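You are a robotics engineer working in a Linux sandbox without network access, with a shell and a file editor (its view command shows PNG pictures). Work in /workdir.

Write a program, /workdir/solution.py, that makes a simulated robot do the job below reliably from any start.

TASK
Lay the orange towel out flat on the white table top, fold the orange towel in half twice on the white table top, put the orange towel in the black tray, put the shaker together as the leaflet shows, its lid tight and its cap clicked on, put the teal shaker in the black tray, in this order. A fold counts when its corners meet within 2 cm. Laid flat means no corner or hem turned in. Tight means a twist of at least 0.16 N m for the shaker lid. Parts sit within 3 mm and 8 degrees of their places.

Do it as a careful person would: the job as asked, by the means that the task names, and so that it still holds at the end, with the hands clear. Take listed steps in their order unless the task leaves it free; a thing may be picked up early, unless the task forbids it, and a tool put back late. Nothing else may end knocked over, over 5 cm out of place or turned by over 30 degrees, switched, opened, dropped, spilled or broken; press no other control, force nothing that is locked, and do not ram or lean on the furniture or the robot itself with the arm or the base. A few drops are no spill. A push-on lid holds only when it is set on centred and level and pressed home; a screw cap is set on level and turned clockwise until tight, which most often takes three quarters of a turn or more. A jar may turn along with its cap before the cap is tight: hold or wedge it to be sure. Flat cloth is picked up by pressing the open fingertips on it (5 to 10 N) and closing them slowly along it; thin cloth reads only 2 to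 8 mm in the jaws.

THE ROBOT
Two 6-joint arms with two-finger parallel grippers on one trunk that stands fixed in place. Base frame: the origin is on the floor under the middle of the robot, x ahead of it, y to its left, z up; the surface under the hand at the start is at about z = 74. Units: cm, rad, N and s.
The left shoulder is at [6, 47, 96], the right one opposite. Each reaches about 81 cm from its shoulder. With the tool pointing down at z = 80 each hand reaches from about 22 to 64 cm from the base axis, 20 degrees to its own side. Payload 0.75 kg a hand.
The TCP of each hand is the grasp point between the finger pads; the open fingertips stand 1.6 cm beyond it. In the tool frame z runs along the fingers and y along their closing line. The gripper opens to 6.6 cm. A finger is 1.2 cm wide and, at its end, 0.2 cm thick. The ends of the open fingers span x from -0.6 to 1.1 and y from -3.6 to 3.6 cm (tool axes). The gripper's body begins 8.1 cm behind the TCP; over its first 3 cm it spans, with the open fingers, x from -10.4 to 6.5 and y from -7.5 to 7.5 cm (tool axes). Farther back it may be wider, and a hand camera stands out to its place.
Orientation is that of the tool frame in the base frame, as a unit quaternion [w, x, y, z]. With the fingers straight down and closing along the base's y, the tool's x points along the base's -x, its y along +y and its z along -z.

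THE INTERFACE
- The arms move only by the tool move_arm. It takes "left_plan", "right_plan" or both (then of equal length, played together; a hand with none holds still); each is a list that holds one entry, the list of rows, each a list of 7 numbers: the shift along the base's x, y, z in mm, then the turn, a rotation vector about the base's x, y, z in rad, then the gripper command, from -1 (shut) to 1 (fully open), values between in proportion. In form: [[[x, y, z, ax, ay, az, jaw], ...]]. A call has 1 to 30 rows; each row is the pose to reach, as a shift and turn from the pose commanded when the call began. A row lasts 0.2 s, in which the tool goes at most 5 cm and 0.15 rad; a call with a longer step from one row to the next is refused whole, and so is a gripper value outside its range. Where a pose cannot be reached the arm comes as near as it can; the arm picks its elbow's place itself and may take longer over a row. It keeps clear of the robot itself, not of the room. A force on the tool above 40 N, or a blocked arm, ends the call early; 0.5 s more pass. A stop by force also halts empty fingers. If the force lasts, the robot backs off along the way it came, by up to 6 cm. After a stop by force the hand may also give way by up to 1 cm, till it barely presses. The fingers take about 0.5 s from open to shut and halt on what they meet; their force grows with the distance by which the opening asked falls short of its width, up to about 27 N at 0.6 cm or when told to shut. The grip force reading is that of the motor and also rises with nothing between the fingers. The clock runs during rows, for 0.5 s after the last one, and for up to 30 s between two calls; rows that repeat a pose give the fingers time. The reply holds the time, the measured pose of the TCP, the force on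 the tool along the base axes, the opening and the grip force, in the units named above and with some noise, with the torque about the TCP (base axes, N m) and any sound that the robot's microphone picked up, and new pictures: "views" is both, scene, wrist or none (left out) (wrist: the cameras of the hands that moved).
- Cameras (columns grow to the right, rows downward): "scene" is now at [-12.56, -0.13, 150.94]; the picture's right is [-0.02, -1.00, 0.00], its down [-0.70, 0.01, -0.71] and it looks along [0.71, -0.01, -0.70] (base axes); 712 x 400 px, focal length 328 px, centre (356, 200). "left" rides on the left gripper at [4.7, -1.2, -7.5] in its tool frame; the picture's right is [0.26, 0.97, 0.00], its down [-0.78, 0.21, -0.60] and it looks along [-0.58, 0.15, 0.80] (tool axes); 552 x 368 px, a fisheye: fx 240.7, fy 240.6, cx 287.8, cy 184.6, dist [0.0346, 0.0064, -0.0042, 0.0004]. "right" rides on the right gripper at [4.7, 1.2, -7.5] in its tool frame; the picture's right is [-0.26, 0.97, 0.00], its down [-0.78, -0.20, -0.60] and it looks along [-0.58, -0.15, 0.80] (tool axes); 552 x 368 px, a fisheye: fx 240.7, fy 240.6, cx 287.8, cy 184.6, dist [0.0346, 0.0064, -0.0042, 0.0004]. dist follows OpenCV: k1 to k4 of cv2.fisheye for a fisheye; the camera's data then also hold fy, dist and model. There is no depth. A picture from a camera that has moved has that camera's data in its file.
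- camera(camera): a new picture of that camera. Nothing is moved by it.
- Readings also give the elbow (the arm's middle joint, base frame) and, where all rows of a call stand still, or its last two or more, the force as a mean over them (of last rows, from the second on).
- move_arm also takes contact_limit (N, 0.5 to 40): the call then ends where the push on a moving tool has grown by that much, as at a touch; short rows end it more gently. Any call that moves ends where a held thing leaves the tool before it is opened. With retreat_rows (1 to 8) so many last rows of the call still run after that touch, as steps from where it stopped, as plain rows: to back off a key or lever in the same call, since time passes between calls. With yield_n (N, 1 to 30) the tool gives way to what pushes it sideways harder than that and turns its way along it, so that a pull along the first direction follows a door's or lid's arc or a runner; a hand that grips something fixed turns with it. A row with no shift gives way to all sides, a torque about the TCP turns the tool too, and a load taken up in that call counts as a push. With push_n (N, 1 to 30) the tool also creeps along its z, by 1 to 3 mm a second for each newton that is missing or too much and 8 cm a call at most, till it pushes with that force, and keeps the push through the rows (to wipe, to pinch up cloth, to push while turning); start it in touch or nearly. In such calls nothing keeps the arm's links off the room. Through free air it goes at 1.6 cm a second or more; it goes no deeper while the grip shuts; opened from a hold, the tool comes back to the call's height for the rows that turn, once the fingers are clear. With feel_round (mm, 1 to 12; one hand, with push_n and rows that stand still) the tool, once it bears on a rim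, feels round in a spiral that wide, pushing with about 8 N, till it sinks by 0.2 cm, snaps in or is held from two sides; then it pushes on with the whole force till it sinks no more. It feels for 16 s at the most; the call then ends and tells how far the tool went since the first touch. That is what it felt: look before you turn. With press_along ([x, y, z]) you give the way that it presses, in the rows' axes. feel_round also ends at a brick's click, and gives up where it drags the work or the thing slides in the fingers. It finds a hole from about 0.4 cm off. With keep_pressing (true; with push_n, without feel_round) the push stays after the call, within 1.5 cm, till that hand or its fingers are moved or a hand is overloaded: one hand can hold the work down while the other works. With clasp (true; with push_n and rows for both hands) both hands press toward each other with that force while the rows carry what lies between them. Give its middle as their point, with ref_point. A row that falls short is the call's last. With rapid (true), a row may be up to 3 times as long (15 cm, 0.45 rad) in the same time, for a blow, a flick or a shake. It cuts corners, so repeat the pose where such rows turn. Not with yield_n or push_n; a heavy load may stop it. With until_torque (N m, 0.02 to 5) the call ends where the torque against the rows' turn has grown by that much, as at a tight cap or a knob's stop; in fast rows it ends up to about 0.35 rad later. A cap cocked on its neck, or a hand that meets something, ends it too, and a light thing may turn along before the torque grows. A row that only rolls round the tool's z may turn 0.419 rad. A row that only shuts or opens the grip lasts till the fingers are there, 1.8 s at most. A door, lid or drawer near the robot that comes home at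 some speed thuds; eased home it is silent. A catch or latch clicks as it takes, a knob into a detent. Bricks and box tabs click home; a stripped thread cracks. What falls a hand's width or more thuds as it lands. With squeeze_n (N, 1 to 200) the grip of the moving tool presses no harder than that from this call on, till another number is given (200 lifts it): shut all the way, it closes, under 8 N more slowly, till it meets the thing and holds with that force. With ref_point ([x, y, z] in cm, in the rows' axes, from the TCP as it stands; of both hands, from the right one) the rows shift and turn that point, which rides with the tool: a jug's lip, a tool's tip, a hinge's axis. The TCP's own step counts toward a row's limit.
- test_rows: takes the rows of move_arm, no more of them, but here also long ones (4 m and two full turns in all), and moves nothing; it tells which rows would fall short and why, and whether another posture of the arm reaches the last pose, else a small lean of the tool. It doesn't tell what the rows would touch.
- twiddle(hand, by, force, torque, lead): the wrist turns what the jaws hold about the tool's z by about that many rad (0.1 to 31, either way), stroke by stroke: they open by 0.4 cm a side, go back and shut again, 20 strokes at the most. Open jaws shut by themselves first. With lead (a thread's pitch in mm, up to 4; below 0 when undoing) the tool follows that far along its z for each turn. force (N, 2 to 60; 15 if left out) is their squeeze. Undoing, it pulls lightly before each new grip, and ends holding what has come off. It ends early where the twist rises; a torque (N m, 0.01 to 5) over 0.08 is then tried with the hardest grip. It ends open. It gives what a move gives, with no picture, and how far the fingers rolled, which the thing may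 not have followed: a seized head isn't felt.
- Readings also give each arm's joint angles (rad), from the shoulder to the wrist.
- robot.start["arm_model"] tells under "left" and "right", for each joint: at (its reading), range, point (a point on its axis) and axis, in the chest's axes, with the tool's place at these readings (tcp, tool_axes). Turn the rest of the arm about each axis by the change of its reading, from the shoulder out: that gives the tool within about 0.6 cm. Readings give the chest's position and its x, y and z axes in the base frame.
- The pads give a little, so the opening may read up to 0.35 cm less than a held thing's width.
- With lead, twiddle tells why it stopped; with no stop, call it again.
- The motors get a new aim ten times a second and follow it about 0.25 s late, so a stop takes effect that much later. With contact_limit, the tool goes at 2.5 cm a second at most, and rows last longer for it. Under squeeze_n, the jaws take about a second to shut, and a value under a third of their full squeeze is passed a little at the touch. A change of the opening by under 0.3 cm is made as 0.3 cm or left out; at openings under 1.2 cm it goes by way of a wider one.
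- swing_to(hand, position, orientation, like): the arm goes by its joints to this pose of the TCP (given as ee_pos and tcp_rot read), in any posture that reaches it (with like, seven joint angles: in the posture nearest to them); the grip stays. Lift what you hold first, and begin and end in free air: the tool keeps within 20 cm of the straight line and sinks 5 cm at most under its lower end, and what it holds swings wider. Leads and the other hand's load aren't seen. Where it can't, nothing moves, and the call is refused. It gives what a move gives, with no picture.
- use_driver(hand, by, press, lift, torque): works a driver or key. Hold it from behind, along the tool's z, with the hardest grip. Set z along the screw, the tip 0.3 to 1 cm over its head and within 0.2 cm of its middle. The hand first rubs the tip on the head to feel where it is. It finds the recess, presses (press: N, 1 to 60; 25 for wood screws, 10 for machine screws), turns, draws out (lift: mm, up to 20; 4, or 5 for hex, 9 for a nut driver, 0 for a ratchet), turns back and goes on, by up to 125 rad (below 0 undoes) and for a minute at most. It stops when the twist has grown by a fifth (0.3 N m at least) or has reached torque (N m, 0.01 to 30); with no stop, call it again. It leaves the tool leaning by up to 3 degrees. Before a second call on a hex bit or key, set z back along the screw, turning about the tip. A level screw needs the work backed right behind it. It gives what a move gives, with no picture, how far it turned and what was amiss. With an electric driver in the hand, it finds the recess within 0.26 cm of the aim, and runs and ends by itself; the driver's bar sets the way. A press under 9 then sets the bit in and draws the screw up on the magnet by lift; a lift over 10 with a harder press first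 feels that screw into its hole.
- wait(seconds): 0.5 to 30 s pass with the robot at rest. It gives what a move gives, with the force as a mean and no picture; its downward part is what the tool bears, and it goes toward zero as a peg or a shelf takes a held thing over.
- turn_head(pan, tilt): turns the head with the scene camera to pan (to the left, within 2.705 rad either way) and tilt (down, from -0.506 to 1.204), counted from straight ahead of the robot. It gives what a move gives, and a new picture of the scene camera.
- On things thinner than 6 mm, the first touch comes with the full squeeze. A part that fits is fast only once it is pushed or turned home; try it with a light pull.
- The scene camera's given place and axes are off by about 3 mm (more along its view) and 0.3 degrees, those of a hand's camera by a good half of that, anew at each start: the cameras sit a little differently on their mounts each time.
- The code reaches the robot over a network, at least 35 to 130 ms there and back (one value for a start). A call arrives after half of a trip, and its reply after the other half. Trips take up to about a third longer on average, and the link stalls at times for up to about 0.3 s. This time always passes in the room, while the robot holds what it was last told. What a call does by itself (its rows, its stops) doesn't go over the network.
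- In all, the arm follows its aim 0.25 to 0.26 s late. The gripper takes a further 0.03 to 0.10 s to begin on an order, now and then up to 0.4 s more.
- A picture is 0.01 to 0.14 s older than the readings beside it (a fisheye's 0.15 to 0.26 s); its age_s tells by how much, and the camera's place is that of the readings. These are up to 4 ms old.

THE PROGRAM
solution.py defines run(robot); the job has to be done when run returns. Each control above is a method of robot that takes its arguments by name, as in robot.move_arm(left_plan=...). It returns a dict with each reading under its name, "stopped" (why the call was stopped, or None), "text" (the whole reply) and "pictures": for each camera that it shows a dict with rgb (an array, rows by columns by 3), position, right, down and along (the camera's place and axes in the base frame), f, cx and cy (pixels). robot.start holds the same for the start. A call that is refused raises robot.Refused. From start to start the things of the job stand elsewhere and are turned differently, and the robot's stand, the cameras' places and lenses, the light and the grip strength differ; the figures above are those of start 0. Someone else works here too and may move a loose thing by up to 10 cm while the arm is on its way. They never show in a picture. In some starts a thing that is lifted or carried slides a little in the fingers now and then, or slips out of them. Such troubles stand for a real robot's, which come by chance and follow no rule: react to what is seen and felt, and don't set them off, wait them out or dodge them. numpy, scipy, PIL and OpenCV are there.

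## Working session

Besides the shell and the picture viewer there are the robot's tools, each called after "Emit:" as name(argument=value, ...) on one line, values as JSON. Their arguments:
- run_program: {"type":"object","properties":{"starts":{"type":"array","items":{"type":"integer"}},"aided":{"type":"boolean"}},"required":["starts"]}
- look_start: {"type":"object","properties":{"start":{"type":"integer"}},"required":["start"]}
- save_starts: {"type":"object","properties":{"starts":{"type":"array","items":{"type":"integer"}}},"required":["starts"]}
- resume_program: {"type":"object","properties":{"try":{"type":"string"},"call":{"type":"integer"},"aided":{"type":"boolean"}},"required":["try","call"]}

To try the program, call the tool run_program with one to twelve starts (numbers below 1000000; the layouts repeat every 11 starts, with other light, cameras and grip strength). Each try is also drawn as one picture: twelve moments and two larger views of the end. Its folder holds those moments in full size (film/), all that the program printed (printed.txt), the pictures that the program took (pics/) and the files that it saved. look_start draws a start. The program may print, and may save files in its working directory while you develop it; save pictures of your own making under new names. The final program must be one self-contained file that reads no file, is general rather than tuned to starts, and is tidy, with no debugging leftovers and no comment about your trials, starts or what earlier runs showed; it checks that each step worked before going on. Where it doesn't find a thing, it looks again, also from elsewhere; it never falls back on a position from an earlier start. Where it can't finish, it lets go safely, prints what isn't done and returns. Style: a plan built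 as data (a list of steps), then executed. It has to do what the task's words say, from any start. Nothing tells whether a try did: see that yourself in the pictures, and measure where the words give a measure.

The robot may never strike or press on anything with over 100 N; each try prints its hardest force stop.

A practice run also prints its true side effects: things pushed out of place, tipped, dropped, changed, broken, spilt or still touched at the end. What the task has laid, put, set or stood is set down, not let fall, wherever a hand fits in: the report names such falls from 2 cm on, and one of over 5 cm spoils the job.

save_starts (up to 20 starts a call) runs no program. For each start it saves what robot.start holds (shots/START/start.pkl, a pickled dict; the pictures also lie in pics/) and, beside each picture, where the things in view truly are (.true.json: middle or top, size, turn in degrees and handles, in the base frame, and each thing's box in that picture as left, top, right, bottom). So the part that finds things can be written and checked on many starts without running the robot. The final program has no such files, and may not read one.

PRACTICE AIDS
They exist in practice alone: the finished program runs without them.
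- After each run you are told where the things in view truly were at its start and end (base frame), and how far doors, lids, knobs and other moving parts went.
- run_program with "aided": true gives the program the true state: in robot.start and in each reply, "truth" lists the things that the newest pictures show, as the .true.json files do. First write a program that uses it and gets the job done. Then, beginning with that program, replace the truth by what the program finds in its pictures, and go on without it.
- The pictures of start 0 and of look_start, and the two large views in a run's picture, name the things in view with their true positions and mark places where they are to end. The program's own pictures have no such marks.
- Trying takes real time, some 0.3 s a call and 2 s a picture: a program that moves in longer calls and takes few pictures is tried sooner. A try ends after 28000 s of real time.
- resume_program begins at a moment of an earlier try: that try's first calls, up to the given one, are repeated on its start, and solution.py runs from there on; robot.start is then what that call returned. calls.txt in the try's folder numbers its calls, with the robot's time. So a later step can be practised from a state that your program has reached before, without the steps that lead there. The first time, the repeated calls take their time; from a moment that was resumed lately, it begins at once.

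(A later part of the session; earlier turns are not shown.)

Emit:
run_program(starts=[70,71,72,73,74,75,76,77,78,79,80,81])

```text
start 70: the program ran to its end; ended at 2979 s after 1413 calls; force stops 2, the hardest at 40 N; side effects: none; picture: runs/061_start70/film.png
truly, at the start (base frame, cm): orange towel middle [62.3, 12.7, 76.5], its own corners [[65.9, 21.6, 74.3], [59.9, 7.2, 74.3], [56.4, -2.1, 74.3], [67.5, 23.1, 74.3]], 23% lying open; white table top top [59.5, -9.0, 74.0], turned -90.0 degrees; black tray top [50.0, -40.0, 74.4], turned -104.0 degrees; teal shaker middle [51.1, 17.7, 81.5], turned -92.0 degrees; whisk ball middle [33.5, 19.8, 75.8], turned -63.0 degrees; yellow strainer middle [31.3, 27.2, 75.1], turned -84.0 degrees; carry ring middle [44.0, 32.9, 74.4], turned 14.0 degrees; shaker lid middle [56.1, 28.1, 76.3], turned 105.0 degrees; spout cap middle [41.4, 14.7, 74.8], turned 89.0 degrees; orange seal cup middle [41.5, 57.3, 74.6], turned -90.0 degrees; coil spring middle [46.5, 57.3, 74.7], turned -90.0 degrees; orange seal cup middle [41.5, 51.8, 74.6], turned -90.0 degrees; screw bonnet middle [52.5, 57.8, 74.8], turned 90.0 degrees; coil spring middle [46.5, 51.8, 74.7], turned -90.0 degrees; tap body middle [51.7, 90.8, 77.2], turned -90.0 degrees; valve stem middle [43.0, 96.8, 78.1], turned -90.0 degrees
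truly, at the end (base frame, cm): orange towel middle [47.3, -39.9, 75.6], its own corners [[35.0, -42.9, 76.5], [35.2, -42.8, 74.7], [35.5, -42.8, 75.3], [34.8, -42.5, 75.8]], 26% lying open; white table top top [59.5, -9.0, 74.0], turned -90.0 degrees; black tray top [50.0, -40.0, 74.4], turned -104.0 degrees; teal shaker middle [60.4, -49.9, 81.9], turned -115.0 degrees; carry ring middle [59.9, -50.9, 87.6], turned -119.0 degrees; shaker lid middle [60.4, -49.9, 90.4], turned -168.0 degrees; spout cap middle [60.4, -49.9, 92.3], turned 102.0 degrees; orange seal cup middle [41.5, 57.3, 74.6], turned -90.0 degrees; orange seal cup middle [41.5, 51.8, 74.6], turned -90.0 degrees; blue tap lever middle [42.7, 44.8, 74.8], turned -90.0 degrees; folded blue t-shirt middle [44.5, -72.7, 79.2], turned -90.0 degrees; folded blue t-shirt middle [44.6, -73.2, 77.1], turned -89.0 degrees; folded blue t-shirt middle [44.5, -72.6, 75.0], turned -91.0 degrees; screw bonnet middle [52.5, 57.8, 74.8], turned 90.0 degrees; screw bonnet middle [52.5, 50.8, 74.8], turned 90.0 degrees; white tap lever middle [51.7, 44.8, 74.8], turned -90.0 degrees
done: find the table, the tray and the parts
done: clear a stretch of the table
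done: lay the towel out flat
done: fold the towel lengthwise
done: clear a stretch of the table
trouble: the hands do not hold a long hem
done: lay the towel out flat
done: fold the towel lengthwise
done: fold the towel crosswise
done: clear a stretch of the table
trouble: no opposite corners of the towel came to hand
done: lay the towel out flat
done: fold the towel lengthwise
done: fold the towel crosswise
done: put the towel in the tray
done: stand the bottle within reach of both hands
done: put the ball in its place
done: put the ring in its place
done: put the strainer in its place
done: put the lid in its place
done: screw the lid tight
done: put the cap in its place
done: put the shaker in the tray

start 71: the program ran to its end; ended at 1182 s after 643 calls; force stops 1, the hardest at 46 N; side effects: none; picture: runs/061_start71/film.png
truly, at the start (base frame, cm): orange towel middle [62.4, 12.7, 76.5], its own corners [[65.9, 21.6, 74.3], [59.9, 7.1, 74.3], [56.5, -2.1, 74.3], [67.2, 23.3, 74.3]], 24% lying open; white table top top [59.5, -9.0, 74.0], turned -90.0 degrees; black tray top [53.4, -43.9, 74.4], turned -83.0 degrees; teal shaker middle [46.9, 9.5, 81.5], turned -69.0 degrees; whisk ball middle [31.6, 16.2, 75.8], turned -83.0 degrees; yellow strainer middle [30.2, 26.7, 75.1], turned -68.0 degrees; carry ring middle [50.7, 18.9, 74.4], turned -14.0 degrees; shaker lid middle [55.1, 28.3, 76.3], turned 77.0 degrees; spout cap middle [41.3, 24.6, 74.8], turned 93.0 degrees; blue tap lever middle [42.7, 44.7, 74.8], turned -90.0 degrees
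truly, at the end (base frame, cm): orange towel middle [51.5, -44.5, 75.6], its own corners [[40.4, -51.4, 74.7], [41.5, -51.0, 77.3], [39.9, -50.1, 75.9], [40.0, -51.2, 75.5]], 27% lying open; white table top top [59.5, -9.0, 74.0], turned -90.0 degrees; black tray top [53.4, -43.9, 74.4], turned -83.0 degrees; teal shaker middle [65.4, -35.0, 81.9], turned -69.0 degrees; carry ring middle [65.9, -36.1, 87.6], turned -68.0 degrees; shaker lid middle [65.4, -35.0, 90.4], turned 177.0 degrees; spout cap middle [65.4, -35.0, 92.3], turned 23.0 degrees; blue tap lever middle [42.7, 44.7, 74.8], turned -90.0 degrees; folded blue t-shirt middle [44.5, -72.7, 79.2], turned -90.0 degrees; folded blue t-shirt middle [44.5, -73.2, 77.1], turned -89.0 degrees; folded blue t-shirt middle [44.5, -72.7, 75.0], turned -91.0 degrees; screw bonnet middle [52.5, 57.8, 74.8], turned 90.0 degrees; screw bonnet middle [52.5, 50.8, 74.8], turned 90.0 degrees; white tap lever middle [51.7, 44.7, 74.8], turned -90.0 degrees; black tray middle [53.4, -43.9, 75.4], turned -83.0 degrees
done: find the table, the tray and the parts
done: clear a stretch of the table
done: lay the towel out flat
done: fold the towel lengthwise
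done: fold the towel crosswise
done: put the towel in the tray
done: stand the bottle within reach of both hands
done: put the ball in its place
done: put the ring in its place
done: put the strainer in its place
done: put the lid in its place
done: screw the lid tight
done: put the cap in its place
done: put the shaker in the tray

start 72: the program ran to its end; ended at 2485 s after 1209 calls; force stops 6, the hardest at 46 N; side effects: none; picture: runs/061_start72/film.png
truly, at the start (base frame, cm): orange towel middle [62.5, 12.7, 76.5], its own corners [[65.9, 21.6, 74.3], [59.9, 7.1, 74.3], [56.5, -2.1, 74.3], [67.2, 23.5, 74.3]], 24% lying open; white table top top [59.5, -9.0, 74.0], turned -90.0 degrees; black tray top [59.6, -39.9, 74.4], turned -86.0 degrees; teal shaker middle [50.9, 14.9, 81.5], turned -68.0 degrees; whisk ball middle [34.8, 9.5, 75.8], turned -126.0 degrees; yellow strainer middle [40.7, 34.2, 75.1], turned -69.0 degrees; carry ring middle [51.5, 25.1, 74.4], turned -1.0 degrees; shaker lid middle [63.5, 32.0, 76.3], turned 53.0 degrees; spout cap middle [42.3, 23.1, 74.8], turned 67.0 degrees; orange seal cup middle [41.5, 57.3, 74.6], turned -90.0 degrees; orange seal cup middle [41.5, 51.8, 74.6], turned -90.0 degrees; screw bonnet middle [52.5, 57.8, 74.8], turned 90.0 degrees; coil spring middle [46.5, 51.7, 74.7], turned -90.0 degrees; tap body middle [51.8, 90.8, 77.2], turned -90.0 degrees; valve stem middle [43.0, 96.7, 78.1], turned -90.0 degrees; screw bonnet middle [52.5, 50.8, 74.8], turned 90.0 degrees
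truly, at the end (base frame, cm): orange towel middle [57.1, -41.3, 75.6], its own corners [[46.2, -46.6, 75.3], [45.6, -47.6, 76.1], [46.3, -47.4, 76.5], [46.1, -46.8, 74.7]], 26% lying open; white table top top [59.5, -9.0, 74.0], turned -90.0 degrees; black tray top [59.6, -39.9, 74.4], turned -86.0 degrees; teal shaker middle [72.5, -32.1, 81.9], turned -57.0 degrees; carry ring middle [73.1, -33.2, 87.6], turned -60.0 degrees; shaker lid middle [72.5, -32.1, 90.4], turned 142.0 degrees; spout cap middle [72.5, -32.1, 92.3], turned -28.0 degrees; orange seal cup middle [41.5, 57.3, 74.6], turned -90.0 degrees; orange seal cup middle [41.5, 51.8, 74.6], turned -90.0 degrees; blue tap lever middle [42.7, 44.7, 74.8], turned -90.0 degrees; folded blue t-shirt middle [44.5, -72.7, 79.2], turned -90.0 degrees; folded blue t-shirt middle [44.5, -73.2, 77.1], turned -89.0 degrees; folded blue t-shirt middle [44.5, -72.7, 75.0], turned -91.0 degrees; screw bonnet middle [52.5, 57.8, 74.8], turned 90.0 degrees; screw bonnet middle [52.5, 50.8, 74.8], turned 90.0 degrees; white tap lever middle [51.7, 44.7, 74.8], turned -90.0 degrees
done: find the table, the tray and the parts
done: clear a stretch of the table
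trouble: the hands do not hold a long hem
done: lay the towel out flat
done: fold the towel lengthwise
trouble: not all layers of the towel came to hand
done: fold the towel crosswise
done: clear a stretch of the table
done: lay the towel out flat
done: clear a stretch of the table
trouble: a hand with the towel did not get to its place
done: lay the towel out flat
done: fold the towel lengthwise
done: fold the towel crosswise
done: put the towel in the tray
done: stand the bottle within reach of both hands
done: put the ball in its place
done: put the ring in its place
done: put the strainer in its place
done: put the lid in its place
done: screw the lid tight
trouble: the left hand cannot reach [36.  6. 97.]
done: put the cap in its place
done: put the shaker in the tray

start 73: the program ran to its end; ended at 1604 s after 816 calls; force stops 3, the hardest at 40 N; side effects: none; picture: runs/061_start73/film.png
truly, at the start (base frame, cm): orange towel middle [62.5, 12.7, 76.5], its own corners [[65.9, 21.6, 74.3], [59.9, 7.1, 74.3], [56.5, -2.1, 74.3], [67.2, 23.5, 74.3]], 24% lying open; white table top top [59.5, -9.0, 74.0], turned -90.0 degrees; black tray top [46.1, -43.7, 74.4], turned -97.0 degrees; teal shaker middle [37.5, 13.1, 81.5], turned -81.0 degrees; whisk ball middle [29.5, 18.0, 75.8], turned -103.0 degrees; yellow strainer middle [36.9, 27.5, 75.1], turned -66.0 degrees; carry ring middle [50.6, 32.4, 74.4], turned -37.0 degrees; shaker lid middle [65.0, 31.1, 76.3], turned 123.0 degrees; spout cap middle [53.6, 18.7, 74.8], turned 100.0 degrees; black tray middle [46.1, -43.7, 75.4], turned -97.0 degrees; blue tap lever middle [42.7, 44.7, 74.8], turned -90.0 degrees
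truly, at the end (base frame, cm): orange towel middle [43.6, -44.5, 75.6], its own corners [[31.0, -47.4, 75.4], [30.9, -47.9, 76.2], [32.1, -48.5, 76.4], [31.3, -47.9, 74.7]], 27% lying open; white table top top [59.5, -9.0, 74.0], turned -90.0 degrees; black tray top [46.1, -43.7, 74.4], turned -97.0 degrees; teal shaker middle [56.8, -50.1, 81.9], turned -121.0 degrees; carry ring middle [56.1, -51.1, 87.6], turned -124.0 degrees; shaker lid middle [56.8, -50.1, 90.4], turned -154.0 degrees; spout cap middle [56.8, -50.1, 92.3], turned 10.0 degrees; orange seal cup middle [41.5, 57.3, 74.6], turned -90.0 degrees; orange seal cup middle [41.5, 51.8, 74.6], turned -90.0 degrees; blue tap lever middle [42.7, 44.7, 74.8], turned -90.0 degrees; folded blue t-shirt middle [44.5, -72.7, 79.2], turned -90.0 degrees; black tray middle [46.1, -43.7, 75.4], turned -97.0 degrees; folded blue t-shirt middle [44.5, -73.2, 77.1], turned -89.0 degrees; screw bonnet middle [52.5, 57.8, 74.8], turned 90.0 degrees; screw bonnet middle [52.5, 50.8, 74.8], turned 90.0 degrees; folded blue t-shirt middle [44.5, -72.7, 75.0], turned -91.0 degrees
done: find the table, the tray and the parts
done: clear a stretch of the table
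done: lay the towel out flat
done: clear a stretch of the table
done: lay the towel out flat
done: fold the towel lengthwise
done: fold the towel crosswise
done: put the towel in the tray
done: stand the bottle within reach of both hands
done: put the ball in its place
done: put the ring in its place
done: put the strainer in its place
done: put the lid in its place
done: screw the lid tight
done: put the cap in its place
done: put the shaker in the tray

start 74: the program ran to its end; ended at 1480 s after 785 calls; force stops 2, the hardest at 40 N; side effects: none; picture: runs/061_start74/film.png
truly, at the start (base frame, cm): orange towel middle [62.3, 12.7, 76.5], its own corners [[65.9, 21.6, 74.3], [59.9, 7.2, 74.3], [56.4, -2.1, 74.3], [67.7, 22.8, 74.3]], 23% lying open; white table top top [59.5, -9.0, 74.0], turned -90.0 degrees; black tray top [46.0, -38.6, 74.4], turned -83.0 degrees; teal shaker middle [50.2, 12.2, 81.5], turned -94.0 degrees; whisk ball middle [33.1, 12.0, 75.8], turned -61.0 degrees; yellow strainer middle [34.8, 28.4, 75.1], turned -75.0 degrees; carry ring middle [45.8, 30.5, 74.4], turned -28.0 degrees; shaker lid middle [57.3, 29.5, 76.3], turned 76.0 degrees; spout cap middle [46.1, 18.9, 74.8], turned 68.0 degrees; orange seal cup middle [41.5, 57.3, 74.6], turned -90.0 degrees; coil spring middle [46.5, 57.3, 74.7], turned -90.0 degrees; orange seal cup middle [41.5, 51.8, 74.6], turned -90.0 degrees; screw bonnet middle [52.5, 57.8, 74.8], turned 90.0 degrees; coil spring middle [46.5, 51.8, 74.7], turned -90.0 degrees; black tray middle [46.0, -38.6, 75.4], turned -83.0 degrees; valve stem middle [43.0, 96.8, 78.1], turned -90.0 degrees
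truly, at the end (base frame, cm): orange towel middle [44.0, -39.9, 75.7], its own corners [[33.5, -46.7, 74.7], [33.6, -46.3, 77.8], [33.1, -47.0, 75.8], [32.8, -46.2, 75.4]], 25% lying open; white table top top [59.5, -9.0, 74.0], turned -90.0 degrees; black tray top [46.0, -38.6, 74.4], turned -83.0 degrees; teal shaker middle [58.0, -30.0, 81.9], turned -92.0 degrees; carry ring middle [57.9, -31.2, 87.6], turned -95.0 degrees; shaker lid middle [58.0, -30.0, 90.4], turned 178.0 degrees; spout cap middle [58.0, -30.0, 92.3], turned -22.0 degrees; orange seal cup middle [41.5, 57.3, 74.6], turned -90.0 degrees; orange seal cup middle [41.5, 51.8, 74.6], turned -90.0 degrees; blue tap lever middle [42.7, 44.8, 74.8], turned -90.0 degrees; folded blue t-shirt middle [44.5, -72.7, 79.2], turned -90.0 degrees; folded blue t-shirt middle [44.6, -73.2, 77.1], turned -89.0 degrees; folded blue t-shirt middle [44.5, -72.6, 75.0], turned -91.0 degrees; screw bonnet middle [52.5, 57.8, 74.8], turned 90.0 degrees; black tray middle [46.0, -38.6, 75.4], turned -83.0 degrees; screw bonnet middle [52.5, 50.8, 74.8], turned 90.0 degrees
done: find the table, the tray and the parts
done: clear a stretch of the table
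trouble: the hands do not hold a long hem
done: lay the towel out flat
done: fold the towel lengthwise
done: fold the towel crosswise
done: put the towel in the tray
done: stand the bottle within reach of both hands
done: put the ball in its place
done: put the ring in its place
done: put the strainer in its place
done: put the lid in its place
done: screw the lid tight
done: put the cap in its place
done: put the shaker in the tray

start 75: the program ran to its end; ended at 2665 s after 1181 calls; force stops 5, the hardest at 47 N; side effects: none; picture: runs/061_start75/film.png
truly, at the start (base frame, cm): orange towel middle [62.2, 12.7, 76.7], its own corners [[65.9, 21.6, 74.3], [59.9, 7.1, 74.3], [56.4, -2.1, 74.3], [68.5, 22.0, 78.6]], 22% lying open; white table top top [59.5, -9.0, 74.0], turned -90.0 degrees; black tray top [47.0, -41.1, 74.4], turned -92.0 degrees; teal shaker middle [50.3, 18.1, 81.5], turned -95.0 degrees; whisk ball middle [38.1, 11.6, 75.8], turned -92.0 degrees; yellow strainer middle [30.5, 17.2, 75.1], turned -126.0 degrees; carry ring middle [45.1, 33.6, 74.4], turned 1.0 degrees; shaker lid middle [59.2, 30.8, 76.3], turned 54.0 degrees; spout cap middle [39.6, 22.5, 74.8], turned 93.0 degrees; tap body middle [51.8, 90.8, 77.2], turned -90.0 degrees; valve stem middle [43.0, 96.7, 78.1], turned -90.0 degrees; orange seal cup middle [41.5, 57.3, 74.6], turned -90.0 degrees; coil spring middle [46.5, 57.2, 74.7], turned -90.0 degrees; tap body middle [51.8, 98.8, 77.2], turned -90.0 degrees; valve stem middle [43.0, 101.2, 78.1], turned -90.0 degrees; screw bonnet middle [52.5, 57.8, 74.8], turned 90.0 degrees
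truly, at the end (base frame, cm): orange towel middle [48.4, 18.4, 76.8], its own corners [[42.4, 25.5, 75.4], [45.0, 11.2, 75.0], [47.4, 9.5, 74.3], [40.6, 23.7, 74.3]], 19% lying open; white table top top [59.5, -9.0, 74.0], turned -90.0 degrees; black tray top [47.0, -41.1, 74.4], turned -92.0 degrees; teal shaker middle [53.3, 34.9, 81.5], turned -92.0 degrees; whisk ball middle [30.8, 25.4, 75.8], turned -85.0 degrees; yellow strainer middle [30.5, 33.4, 75.1], turned -119.0 degrees; carry ring middle [45.1, 33.6, 74.4], turned 1.0 degrees; shaker lid middle [59.2, 30.8, 76.3], turned 54.0 degrees; spout cap middle [38.1, 24.7, 74.8], turned 65.0 degrees; orange seal cup middle [41.5, 57.3, 74.6], turned -90.0 degrees; orange seal cup middle [41.5, 51.8, 74.6], turned -90.0 degrees; folded blue t-shirt middle [44.5, -72.7, 79.2], turned -90.0 degrees; blue tap lever middle [42.7, 44.7, 74.8], turned -90.0 degrees; folded blue t-shirt middle [44.5, -73.2, 77.1], turned -89.0 degrees; folded blue t-shirt middle [44.5, -72.7, 75.0], turned -91.0 degrees; black tray middle [47.0, -41.1, 75.4], turned -92.0 degrees
done: find the table, the tray and the parts
done: clear a stretch of the table
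trouble: no opposite corners of the towel came to hand
trouble: no opposite corners of the towel came to hand
trouble: no opposite corners of the towel came to hand
trouble: a corner of the towel cannot be got at
trouble: the towel slipped from the fingers
not done: lay the towel out flat
not done: fold the towel lengthwise
not done: fold the towel crosswise
not done: put the towel in the tray
not done: stand the bottle within reach of both hands
not done: put the ball in its place
not done: put the ring in its place
not done: put the strainer in its place
not done: put the lid in its place
not done: screw the lid tight
not done: put the cap in its place
not done: put the shaker in the tray

start 76: the program ran to its end; ended at 1335 s after 691 calls; force stops 1, the hardest at 54 N; side effects: none; picture: runs/061_start76/film.png
truly, at the start (base frame, cm): orange towel middle [62.5, 12.7, 76.5], its own corners [[65.9, 21.6, 74.3], [59.9, 7.1, 74.3], [56.5, -2.1, 74.3], [67.2, 23.5, 74.3]], 24% lying open; white table top top [59.5, -9.0, 74.0], turned -90.0 degrees; black tray top [49.9, -41.2, 74.4], turned -97.0 degrees; teal shaker middle [44.3, 12.9, 81.5], turned -69.0 degrees; whisk ball middle [36.9, 22.1, 75.8], turned -103.0 degrees; yellow strainer middle [44.3, 30.7, 75.1], turned -95.0 degrees; carry ring middle [53.5, 25.0, 74.4], turned -10.0 degrees; shaker lid middle [65.9, 32.3, 76.3], turned 58.0 degrees; spout cap middle [32.7, 11.9, 74.8], turned 91.0 degrees; black tray middle [49.9, -41.2, 75.4], turned -97.0 degrees
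truly, at the end (base frame, cm): orange towel middle [47.2, -41.9, 75.6], its own corners [[35.2, -45.2, 75.2], [34.8, -46.3, 75.7], [35.6, -46.2, 77.7], [36.0, -45.3, 74.7]], 27% lying open; white table top top [59.5, -9.0, 74.0], turned -90.0 degrees; black tray top [49.9, -41.2, 74.4], turned -97.0 degrees; teal shaker middle [61.8, -48.8, 81.9], turned -115.0 degrees; carry ring middle [61.2, -49.8, 87.6], turned -120.0 degrees; shaker lid middle [61.8, -48.8, 90.4], turned 136.0 degrees; spout cap middle [61.8, -48.8, 92.3], turned -45.0 degrees; orange seal cup middle [41.5, 57.3, 74.6], turned -90.0 degrees; orange seal cup middle [41.5, 51.8, 74.6], turned -90.0 degrees; blue tap lever middle [42.7, 44.7, 74.8], turned -90.0 degrees; folded blue t-shirt middle [44.5, -72.7, 79.2], turned -90.0 degrees; folded blue t-shirt middle [44.5, -73.2, 77.1], turned -89.0 degrees; screw bonnet middle [52.5, 57.8, 74.8], turned 90.0 degrees; screw bonnet middle [52.5, 50.8, 74.8], turned 90.0 degrees; folded blue t-shirt middle [44.5, -72.7, 75.0], turned -91.0 degrees; white tap lever middle [51.7, 44.7, 74.8], turned -90.0 degrees
done: find the table, the tray and the parts
done: clear a stretch of the table
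done: lay the towel out flat
done: fold the towel lengthwise
done: fold the towel crosswise
done: put the towel in the tray
done: stand the bottle within reach of both hands
done: put the ball in its place
done: put the ring in its place
done: put the strainer in its place
done: put the lid in its place
done: screw the lid tight
done: put the cap in its place
done: put the shaker in the tray

start 77: the program ran to its end; ended at 1765 s after 871 calls; force stops 2, the hardest at 40 N; side effects: none; picture: runs/061_start77/film.png
truly, at the start (base frame, cm): orange towel middle [62.5, 12.7, 76.5], its own corners [[65.9, 21.6, 74.3], [59.9, 7.1, 74.3], [56.5, -2.1, 74.3], [67.2, 23.5, 74.3]], 24% lying open; white table top top [59.5, -9.0, 74.0], turned -90.0 degrees; black tray top [52.1, -42.5, 74.4], turned -99.0 degrees; teal shaker middle [49.6, 15.8, 81.5], turned -106.0 degrees; whisk ball middle [41.0, 9.6, 75.8], turned -88.0 degrees; yellow strainer middle [34.0, 34.8, 75.1], turned -79.0 degrees; carry ring middle [44.3, 30.1, 74.4], turned 16.0 degrees; shaker lid middle [54.9, 27.5, 76.3], turned 87.0 degrees; spout cap middle [35.7, 11.7, 74.8], turned 89.0 degrees
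truly, at the end (base frame, cm): orange towel middle [49.1, -41.8, 75.6], its own corners [[37.8, -46.9, 75.1], [37.7, -47.0, 75.7], [38.0, -47.2, 77.3], [37.9, -45.7, 74.7]], 26% lying open; white table top top [59.5, -9.0, 74.0], turned -90.0 degrees; black tray top [52.1, -42.5, 74.4], turned -99.0 degrees; teal shaker middle [65.3, -41.1, 81.9], turned -105.0 degrees; carry ring middle [64.9, -42.3, 87.6], turned -108.0 degrees; shaker lid middle [65.3, -41.1, 90.4], turned -175.0 degrees; spout cap middle [65.3, -41.1, 92.3], turned -32.0 degrees; orange seal cup middle [41.5, 57.3, 74.6], turned -90.0 degrees; orange seal cup middle [41.5, 51.8, 74.6], turned -90.0 degrees; blue tap lever middle [42.7, 44.7, 74.8], turned -90.0 degrees; folded blue t-shirt middle [44.5, -72.7, 79.2], turned -90.0 degrees; folded blue t-shirt middle [44.5, -73.2, 77.1], turned -89.0 degrees; folded blue t-shirt middle [44.5, -72.7, 75.0], turned -91.0 degrees; screw bonnet middle [52.5, 57.8, 74.8], turned 90.0 degrees; screw bonnet middle [52.5, 50.8, 74.8], turned 90.0 degrees; white tap lever middle [51.7, 44.7, 74.8], turned -90.0 degrees
done: find the table, the tray and the parts
done: clear a stretch of the table
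done: lay the towel out flat
done: fold the towel lengthwise
done: clear a stretch of the table
done: lay the towel out flat
done: fold the towel lengthwise
done: fold the towel crosswise
done: put the towel in the tray
done: stand the bottle within reach of both hands
done: put the ball in its place
done: put the ring in its place
done: put the strainer in its place
done: put the lid in its place
done: screw the lid tight
done: put the cap in its place
done: put the shaker in the tray

start 78: the program ran to its end; ended at 1282 s after 666 calls; force stops 2, the hardest at 44 N; side effects: none; picture: runs/061_start78/film.png
truly, at the start (base frame, cm): orange towel middle [62.4, 12.2, 76.4], its own corners [[65.6, 22.9, 74.3], [59.7, 7.6, 74.3], [52.9, -2.4, 74.3], [67.5, 23.6, 78.5]], 29% lying open; white table top top [59.5, -9.0, 74.0], turned -90.0 degrees; black tray top [50.9, -41.2, 74.4], turned -83.0 degrees; teal shaker middle [37.6, 13.9, 81.5], turned -70.0 degrees; whisk ball middle [44.9, 15.8, 75.8], turned -97.0 degrees; yellow strainer middle [29.0, 27.5, 75.1], turned -95.0 degrees; carry ring middle [44.7, 30.0, 74.4], turned 34.0 degrees; shaker lid middle [55.2, 30.7, 76.3], turned 71.0 degrees; spout cap middle [53.3, 20.9, 74.8], turned 96.0 degrees; blue tap lever middle [42.7, 44.7, 74.8], turned -90.0 degrees; white tap lever middle [51.7, 44.7, 74.8], turned -90.0 degrees
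truly, at the end (base frame, cm): orange towel middle [48.0, -42.3, 75.6], its own corners [[37.8, -49.6, 75.3], [37.3, -49.1, 75.7], [37.6, -49.4, 77.4], [37.9, -49.6, 74.8]], 26% lying open; white table top top [59.5, -9.0, 74.0], turned -90.0 degrees; black tray top [51.0, -41.2, 74.4], turned -83.0 degrees; teal shaker middle [64.7, -44.0, 81.9], turned -60.0 degrees; carry ring middle [65.3, -45.0, 87.6], turned -61.0 degrees; shaker lid middle [64.7, -44.0, 90.4], turned 163.0 degrees; spout cap middle [64.7, -44.0, 92.3], turned -17.0 degrees; blue tap lever middle [42.7, 44.7, 74.8], turned -90.0 degrees; folded blue t-shirt middle [44.5, -72.7, 79.2], turned -90.0 degrees; folded blue t-shirt middle [44.5, -73.2, 77.1], turned -89.0 degrees; folded blue t-shirt middle [44.5, -72.7, 75.0], turned -91.0 degrees; screw bonnet middle [52.5, 57.8, 74.8], turned 90.0 degrees; screw bonnet middle [52.5, 50.8, 74.8], turned 90.0 degrees; white tap lever middle [51.7, 44.7, 74.8], turned -90.0 degrees; black tray middle [51.0, -41.2, 75.4], turned -83.0 degrees
done: find the table, the tray and the parts
done: clear a stretch of the table
done: lay the towel out flat
done: fold the towel lengthwise
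done: fold the towel crosswise
done: put the towel in the tray
done: stand the bottle within reach of both hands
done: put the ball in its place
done: put the ring in its place
done: put the strainer in its place
done: put the lid in its place
done: screw the lid tight
done: put the cap in its place
done: put the shaker in the tray

start 79: the program ran to its end; ended at 1369 s after 699 calls; force stops 2, the hardest at 50 N; side effects: none; picture: runs/061_start79/film.png
truly, at the start (base frame, cm): orange towel middle [62.3, 12.7, 76.6], its own corners [[65.9, 21.6, 74.3], [59.9, 7.1, 74.3], [56.5, -2.1, 74.3], [67.8, 22.6, 75.3]], 23% lying open; white table top top [59.5, -9.0, 74.0], turned -90.0 degrees; black tray top [56.2, -45.7, 74.4], turned -88.0 degrees; teal shaker middle [47.0, 10.4, 81.5], turned -54.0 degrees; whisk ball middle [38.8, 8.2, 75.8], turned -98.0 degrees; yellow strainer middle [35.0, 29.1, 75.1], turned -82.0 degrees; carry ring middle [47.4, 30.8, 74.4], turned 14.0 degrees; shaker lid middle [60.6, 28.3, 76.3], turned 106.0 degrees; spout cap middle [44.4, 18.6, 74.8], turned 104.0 degrees; blue tap lever middle [42.7, 44.7, 74.8], turned -90.0 degrees; white tap lever middle [51.7, 44.7, 74.8], turned -90.0 degrees
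truly, at the end (base frame, cm): orange towel middle [53.7, -46.4, 75.6], its own corners [[42.9, -52.5, 75.3], [42.2, -51.5, 75.9], [42.5, -51.8, 77.4], [42.9, -52.3, 74.7]], 26% lying open; white table top top [59.5, -9.0, 74.0], turned -90.0 degrees; black tray top [56.2, -45.7, 74.4], turned -88.0 degrees; teal shaker middle [69.4, -38.7, 81.9], turned -61.0 degrees; carry ring middle [70.0, -39.7, 87.6], turned -60.0 degrees; shaker lid middle [69.4, -38.7, 90.4], turned -155.0 degrees; spout cap middle [69.4, -38.7, 92.3], turned 64.0 degrees; blue tap lever middle [42.7, 44.7, 74.8], turned -90.0 degrees; folded blue t-shirt middle [44.5, -72.7, 79.2], turned -90.0 degrees; folded blue t-shirt middle [44.5, -73.2, 77.1], turned -89.0 degrees; folded blue t-shirt middle [44.5, -72.7, 75.0], turned -91.0 degrees; screw bonnet middle [52.5, 57.8, 74.8], turned 90.0 degrees; screw bonnet middle [52.5, 50.8, 74.8], turned 90.0 degrees; white tap lever middle [51.7, 44.7, 74.8], turned -90.0 degrees; black tray middle [56.2, -45.7, 75.4], turned -88.0 degrees
done: find the table, the tray and the parts
done: clear a stretch of the table
done: lay the towel out flat
done: fold the towel lengthwise
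done: fold the towel crosswise
done: put the towel in the tray
done: stand the bottle within reach of both hands
done: put the ball in its place
done: put the ring in its place
done: put the strainer in its place
done: put the lid in its place
done: screw the lid tight
done: put the cap in its place
done: put the shaker in the tray

start 80: the program ran to its end; ended at 1869 s after 949 calls; force stops 3, the hardest at 40 N; side effects: none; picture: runs/061_start80/film.png
truly, at the start (base frame, cm): orange towel middle [62.2, 12.5, 76.7], its own corners [[65.8, 21.8, 74.3], [59.8, 7.1, 74.3], [56.1, -2.1, 74.3], [67.3, 22.3, 74.4]], 22% lying open; white table top top [59.5, -9.0, 74.0], turned -90.0 degrees; black tray top [50.7, -39.1, 74.4], turned -77.0 degrees; teal shaker middle [51.6, 17.8, 81.5], turned -91.0 degrees; whisk ball middle [35.8, 14.2, 75.8], turned -89.0 degrees; yellow strainer middle [30.7, 30.5, 75.1], turned -76.0 degrees; carry ring middle [43.5, 31.6, 74.4], turned 0.0 degrees; shaker lid middle [60.8, 25.7, 76.3], turned 56.0 degrees; spout cap middle [48.4, 24.9, 74.8], turned 82.0 degrees; orange seal cup middle [41.5, 57.3, 74.6], turned -90.0 degrees; coil spring middle [46.5, 57.2, 74.7], turned -90.0 degrees; orange seal cup middle [41.5, 51.8, 74.6], turned -90.0 degrees; screw bonnet middle [52.5, 57.8, 74.8], turned 90.0 degrees; coil spring middle [46.5, 51.7, 74.7], turned -90.0 degrees; tap body middle [51.8, 90.8, 77.2], turned -90.0 degrees; screw bonnet middle [52.5, 50.8, 74.8], turned 90.0 degrees
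truly, at the end (base frame, cm): orange towel middle [48.5, -41.2, 75.6], its own corners [[37.8, -47.3, 74.7], [38.8, -46.7, 78.7], [37.8, -47.6, 75.8], [37.5, -47.4, 75.3]], 25% lying open; white table top top [59.5, -9.0, 74.0], turned -90.0 degrees; black tray top [50.7, -39.1, 74.4], turned -77.0 degrees; teal shaker middle [61.6, -29.6, 81.9], turned -94.0 degrees; carry ring middle [61.4, -30.7, 87.6], turned -96.0 degrees; shaker lid middle [61.6, -29.6, 90.4], turned 162.0 degrees; spout cap middle [61.5, -29.6, 92.3], turned 14.0 degrees; orange seal cup middle [41.5, 57.3, 74.6], turned -90.0 degrees; orange seal cup middle [41.5, 51.8, 74.6], turned -90.0 degrees; blue tap lever middle [42.7, 44.7, 74.8], turned -90.0 degrees; folded blue t-shirt middle [44.5, -72.7, 79.2], turned -90.0 degrees; folded blue t-shirt middle [44.5, -73.2, 77.1], turned -89.0 degrees; folded blue t-shirt middle [44.5, -72.7, 75.0], turned -91.0 degrees; screw bonnet middle [52.5, 57.8, 74.8], turned 90.0 degrees; screw bonnet middle [52.5, 50.8, 74.8], turned 90.0 degrees; white tap lever middle [51.7, 44.7, 74.8], turned -90.0 degrees
done: find the table, the tray and the parts
done: clear a stretch of the table
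done: lay the towel out flat
trouble: a corner of the towel cannot be got at
trouble: a corner of the towel cannot be got at
done: clear a stretch of the table
done: lay the towel out flat
done: fold the towel lengthwise
done: fold the towel crosswise
done: put the towel in the tray
done: stand the bottle within reach of both hands
done: put the ball in its place
done: put the ring in its place
done: put the strainer in its place
done: put the lid in its place
done: screw the lid tight
done: put the cap in its place
done: put the shaker in the tray

start 81: the program ran to its end; ended at 1267 s after 680 calls; force stops 1, the hardest at 41 N; side effects: none; picture: runs/061_start81/film.png
truly, at the start (base frame, cm): orange towel middle [62.3, 12.7, 76.5], its own corners [[65.9, 21.6, 74.3], [59.9, 7.1, 74.3], [56.4, -2.1, 74.3], [67.5, 23.1, 74.3]], 23% lying open; white table top top [59.5, -9.0, 74.0], turned -90.0 degrees; black tray top [50.0, -40.0, 74.4], turned -104.0 degrees; teal shaker middle [51.1, 17.7, 81.5], turned -92.0 degrees; whisk ball middle [33.6, 19.8, 75.8], turned -63.0 degrees; yellow strainer middle [31.3, 27.2, 75.1], turned -84.0 degrees; carry ring middle [44.0, 32.9, 74.4], turned 14.0 degrees; shaker lid middle [56.1, 28.0, 76.3], turned 105.0 degrees; spout cap middle [41.4, 14.7, 74.8], turned 89.0 degrees; orange seal cup middle [41.5, 57.3, 74.6], turned -90.0 degrees; orange seal cup middle [41.5, 51.8, 74.6], turned -90.0 degrees; screw bonnet middle [52.5, 57.8, 74.8], turned 90.0 degrees; tap body middle [51.8, 90.8, 77.2], turned -90.0 degrees; valve stem middle [43.0, 96.7, 78.1], turned -90.0 degrees; screw bonnet middle [52.5, 50.8, 74.8], turned 90.0 degrees; blue tap lever middle [42.7, 44.7, 74.8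], turned -90.0 degrees
truly, at the end (base frame, cm): orange towel middle [47.1, -40.2, 75.6], its own corners [[35.0, -42.1, 75.3], [34.4, -43.3, 75.8], [35.1, -43.4, 77.6], [35.5, -42.2, 74.7]], 27% lying open; white table top top [59.5, -9.0, 74.0], turned -90.0 degrees; black tray top [50.0, -40.0, 74.4], turned -104.0 degrees; teal shaker middle [60.6, -49.7, 81.9], turned -114.0 degrees; carry ring middle [60.1, -50.8, 87.6], turned -116.0 degrees; shaker lid middle [60.6, -49.7, 90.4], turned -165.0 degrees; spout cap middle [60.6, -49.7, 92.3], turned -59.0 degrees; blue tap lever middle [42.7, 44.7, 74.8], turned -90.0 degrees; folded blue t-shirt middle [44.5, -72.7, 79.2], turned -90.0 degrees; folded blue t-shirt middle [44.5, -73.2, 77.1], turned -89.0 degrees; screw bonnet middle [52.5, 57.8, 74.8], turned 90.0 degrees; folded blue t-shirt middle [44.5, -72.7, 75.0], turned -91.0 degrees; screw bonnet middle [52.5, 50.8, 74.8], turned 90.0 degrees; white tap lever middle [51.7, 44.7, 74.8], turned -90.0 degrees; black tray middle [50.0, -40.0, 75.4], turned -104.0 degrees
done: find the table, the tray and the parts
done: clear a stretch of the table
done: lay the towel out flat
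done: fold the towel lengthwise
done: fold the towel crosswise
done: put the towel in the tray
done: stand the bottle within reach of both hands
done: put the ball in its place
done: put the ring in its place
done: put the strainer in its place
done: put the lid in its place
done: screw the lid tight
done: put the cap in its place
done: put the shaker in the tray
```

```bash
cd /workdir; ls runs/061_start80 runs/061_start80/film | head -40; cat tmp/k10.py; cat tmp/k11.py
```

```text
runs/061_start80:
calls.txt
film
film.png
pics
printed.txt
solution.py

runs/061_start80/film:
00_0s.png
01_185s.png
02_524s.png
03_801s.png
04_998s.png
05_1089s.png
06_1185s.png
07_1294s.png
08_1393s.png
09_1587s.png
10_1842s.png
11_1869s.png
exec(open('/workdir/dev/off.py').read())
import sys
ims=[]
run=sys.argv[1]
for s in map(int,sys.argv[2:]):
    job=offline('%s_start%d'%(run,s)); F=job.F; b=job.bench
    for i,(k,c,f) in enumerate(F):
        if k<100 or c=='scene': continue
        d=json.load(open(f[:-4]+'.json'))
        if not(d['along'][2]<-0.8 and 86<d['position'][2]<91.5): continue
        j=max(j for j in range(i) if F[j][1]=='scene')
        if k-F[j][0]>7: continue
        sv=job.view(F[j][0]); o=Outline(b,sv,WORK,3.5*CLOTH); box=o.rectangle()
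        if box is None: continue
        v=job.view(k); lean=np.degrees(np.arccos(-v.hand[1][2,2]))
        if 550<o.area<720 and measures(box,(13,17),(41,48)):
            o=Outline(b,sv,WORK,2*CLOTH); box=o.rectangle(); ahead,across=axes_of(box); arm=getattr(job.rig,c)
            st=Stack(box[0] if c=='left' else box[3],ahead,-arm.sign*across,2); tag='strip'
        elif 270<o.area<450:
            b.follow_tray(sv); stowed=b.off_tray(box.mean(0))<0
            if stowed: box=np.roll(box,1,0)
            ahead,across=axes_of(box); st=Stack(box[0],ahead,-across,4,TRAY_FLOOR*stowed); tag='tray' if stowed else 'table'
        else: continue
        if norm((v.p-st.point)[:2])>3: continue
        try: st.read(v)
        except Trouble as t: print(s,k,t); continue
        if tag=='tray': st.infer_lower(Outline(b,sv,WORK,TRAY_FLOOR+CLOTH))
        rel=(st.others-st.upper)@np.array([st.ahead,st.inward]).T
        print(s,k,tag,'sides',sides(box),'gap %.2f'%st.gap(),'others(ahead,inward)',np.round(rel,1).tolist())
        if tag!='strip':
            im=v.sample(v.rgb,v.project(st.spots+(st.top-0.7)*UP)).copy(); cv2.putText(im,'%d %d %.1f'%(s,k,st.gap()),(2,14),0,.5,(255,0,0),1); ims.append(im)
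save('k2.png',mosaic(ims,8))
exec(open('/workdir/dev/off.py').read())
import sys
def strengths(scene, middle):
    _, cloth, light = hanging(scene, middle, heading(0))
    low = np.where(cloth.any(0), cloth.argmax(0), len(cloth))
    half = len(low) // 2
    tips = np.array([np.argmin(low[:half]), half + np.argmin(low[half:])])
    notch = tips[0] + np.argmax(low[tips[0]:tips[1] + 1])
    if low[notch] - low[tips].max() < 10: return None
    rise, run = np.gradient(cv2.GaussianBlur(light, (0, 0), 1.0))
    inside = cv2.erode(cloth.astype(np.uint8), disc(4))
    def line(way, offset):
        (dx, dy, _), steps = heading(way), np.arange(8, 45)
        cells = [low[notch] + steps * dy + offset * dx, notch + steps * dx - offset * dy]
        return abs(ndimage.map_coordinates((rise * dx - run * dy) * inside, cells, order=1).mean())
    return [max(line(bearing([notch - tip, low[notch] - low[tip]]) + off, offset) for off in range(-12, 13, 2) for offset in range(-3, 4)) for tip in tips]
ims=[]; D=[]
for s in map(int,sys.argv[1:]):
    job=offline('059_start%d'%s); F=job.F; b=job.bench
    L=[l.split() for l in open('/workdir/runs/059_start%d/calls.txt'%s)]
    cams=[i for i,l in enumerate(L) if l[3]=='camera']; pics=[x for x in F if x[0]>0][1:]
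    assert len(cams)==len(pics),(len(cams),len(pics))
    for n,(i,(k,c,f)) in enumerate(zip(cams,pics)):
        if c=='scene' and L[i-1][3]=='wait' and L[i+2][3]=='wait':
            v=job.view(k); middle=zone_point(b,18,0,31.5); st=strengths(v,middle); ff=front_flap(v,middle)
            nxt=[p for p in pics[n+1:] if p[1]=='scene'][:2]
            if len(nxt)<2: continue
            sp,cl,li=hanging(v,middle,heading(0)); im=v.sample(v.rgb,v.project(sp))[::-1,::-1].copy()
            g=Grid((22,68),(-30,30),0.26); row=[im]
            for kk,_,_ in nxt:
                w=job.view(kk); row.append(w.sample(w.rgb,w.project(g.points+0.45*UP))[::-1,::-1])
            im=mosaic(row,3); cv2.putText(im,'%d %d %s %s'%(s,k,'L' if ff>0 else 'R','' if st is None else '%.1f/%.1f'%(1000*st[1],1000*st[0])),(2,172),0,.5,(0,0,255),2); ims.append(cv2.resize(im,None,fx=.88,fy=.88,interpolation=cv2.INTER_AREA))
save('k2.png',mosaic(ims,3)); print(len(ims))
```

View /workdir/runs/061_start80/film.png

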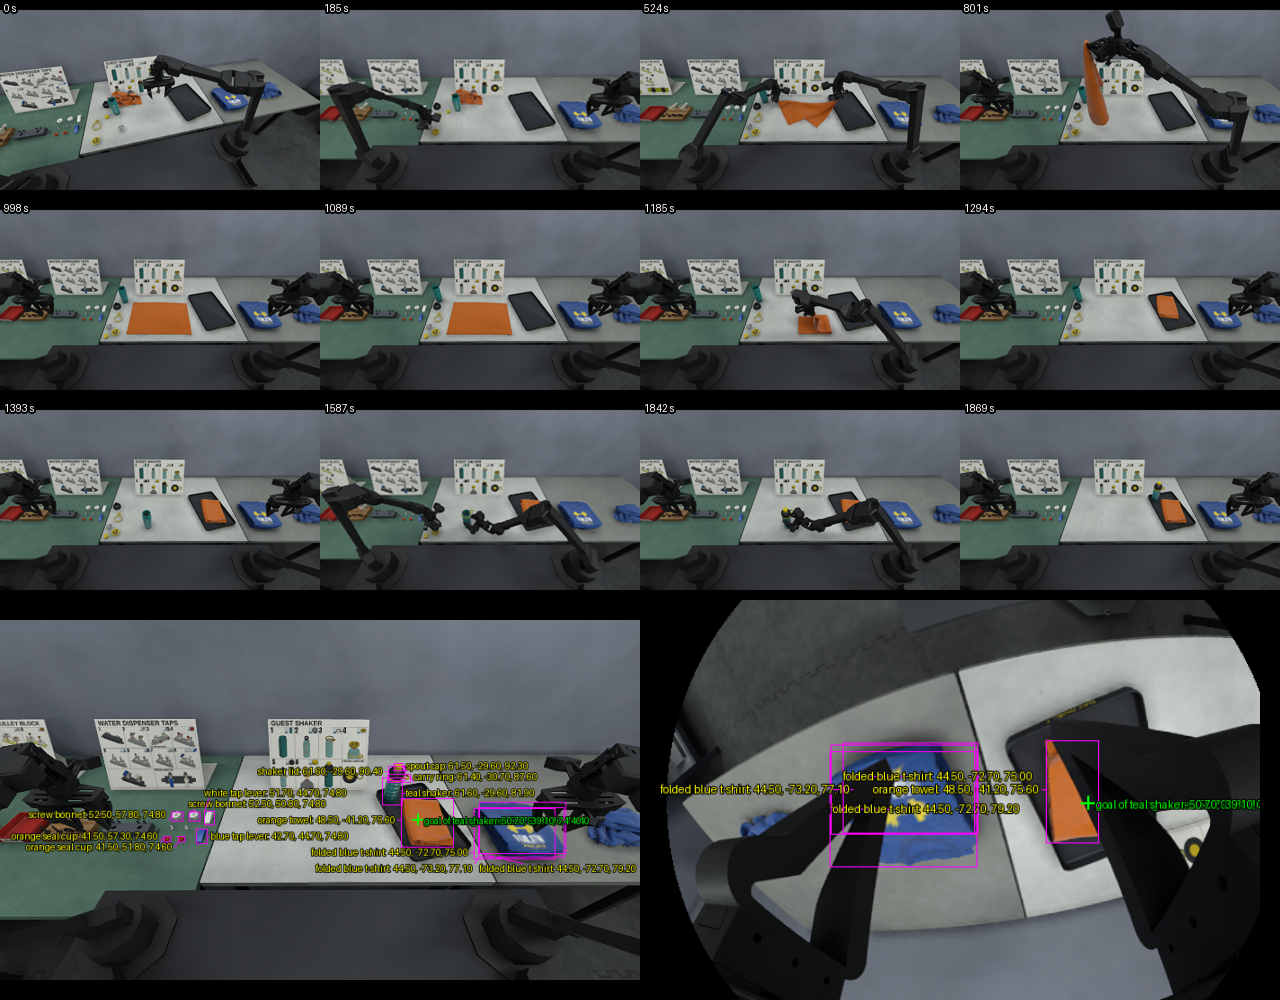

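Emit:
save_starts(starts=[70,71,72,73,74,75,76,77,78,79,80,81])

```text
shots/70: start.pkl, pics/000_scene.true.json, pics/000_right.true.json, pics/000_left.true.json
shots/71: start.pkl, pics/000_scene.true.json, pics/000_right.true.json, pics/000_left.true.json
shots/72: start.pkl, pics/000_scene.true.json, pics/000_right.true.json, pics/000_left.true.json
shots/73: start.pkl, pics/000_scene.true.json, pics/000_right.true.json, pics/000_left.true.json
shots/74: start.pkl, pics/000_scene.true.json, pics/000_right.true.json, pics/000_left.true.json
shots/75: start.pkl, pics/000_scene.true.json, pics/000_right.true.json, pics/000_left.true.json
shots/76: start.pkl, pics/000_scene.true.json, pics/000_right.true.json, pics/000_left.true.json
shots/77: start.pkl, pics/000_scene.true.json, pics/000_right.true.json, pics/000_left.true.json
shots/78: start.pkl, pics/000_scene.true.json, pics/000_right.true.json, pics/000_left.true.json
shots/79: start.pkl, pics/000_scene.true.json, pics/000_right.true.json, pics/000_left.true.json
shots/80: start.pkl, pics/000_scene.true.json, pics/000_right.true.json, pics/000_left.true.json
shots/81: start.pkl, pics/000_scene.true.json, pics/000_right.true.json, pics/000_left.true.json
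```

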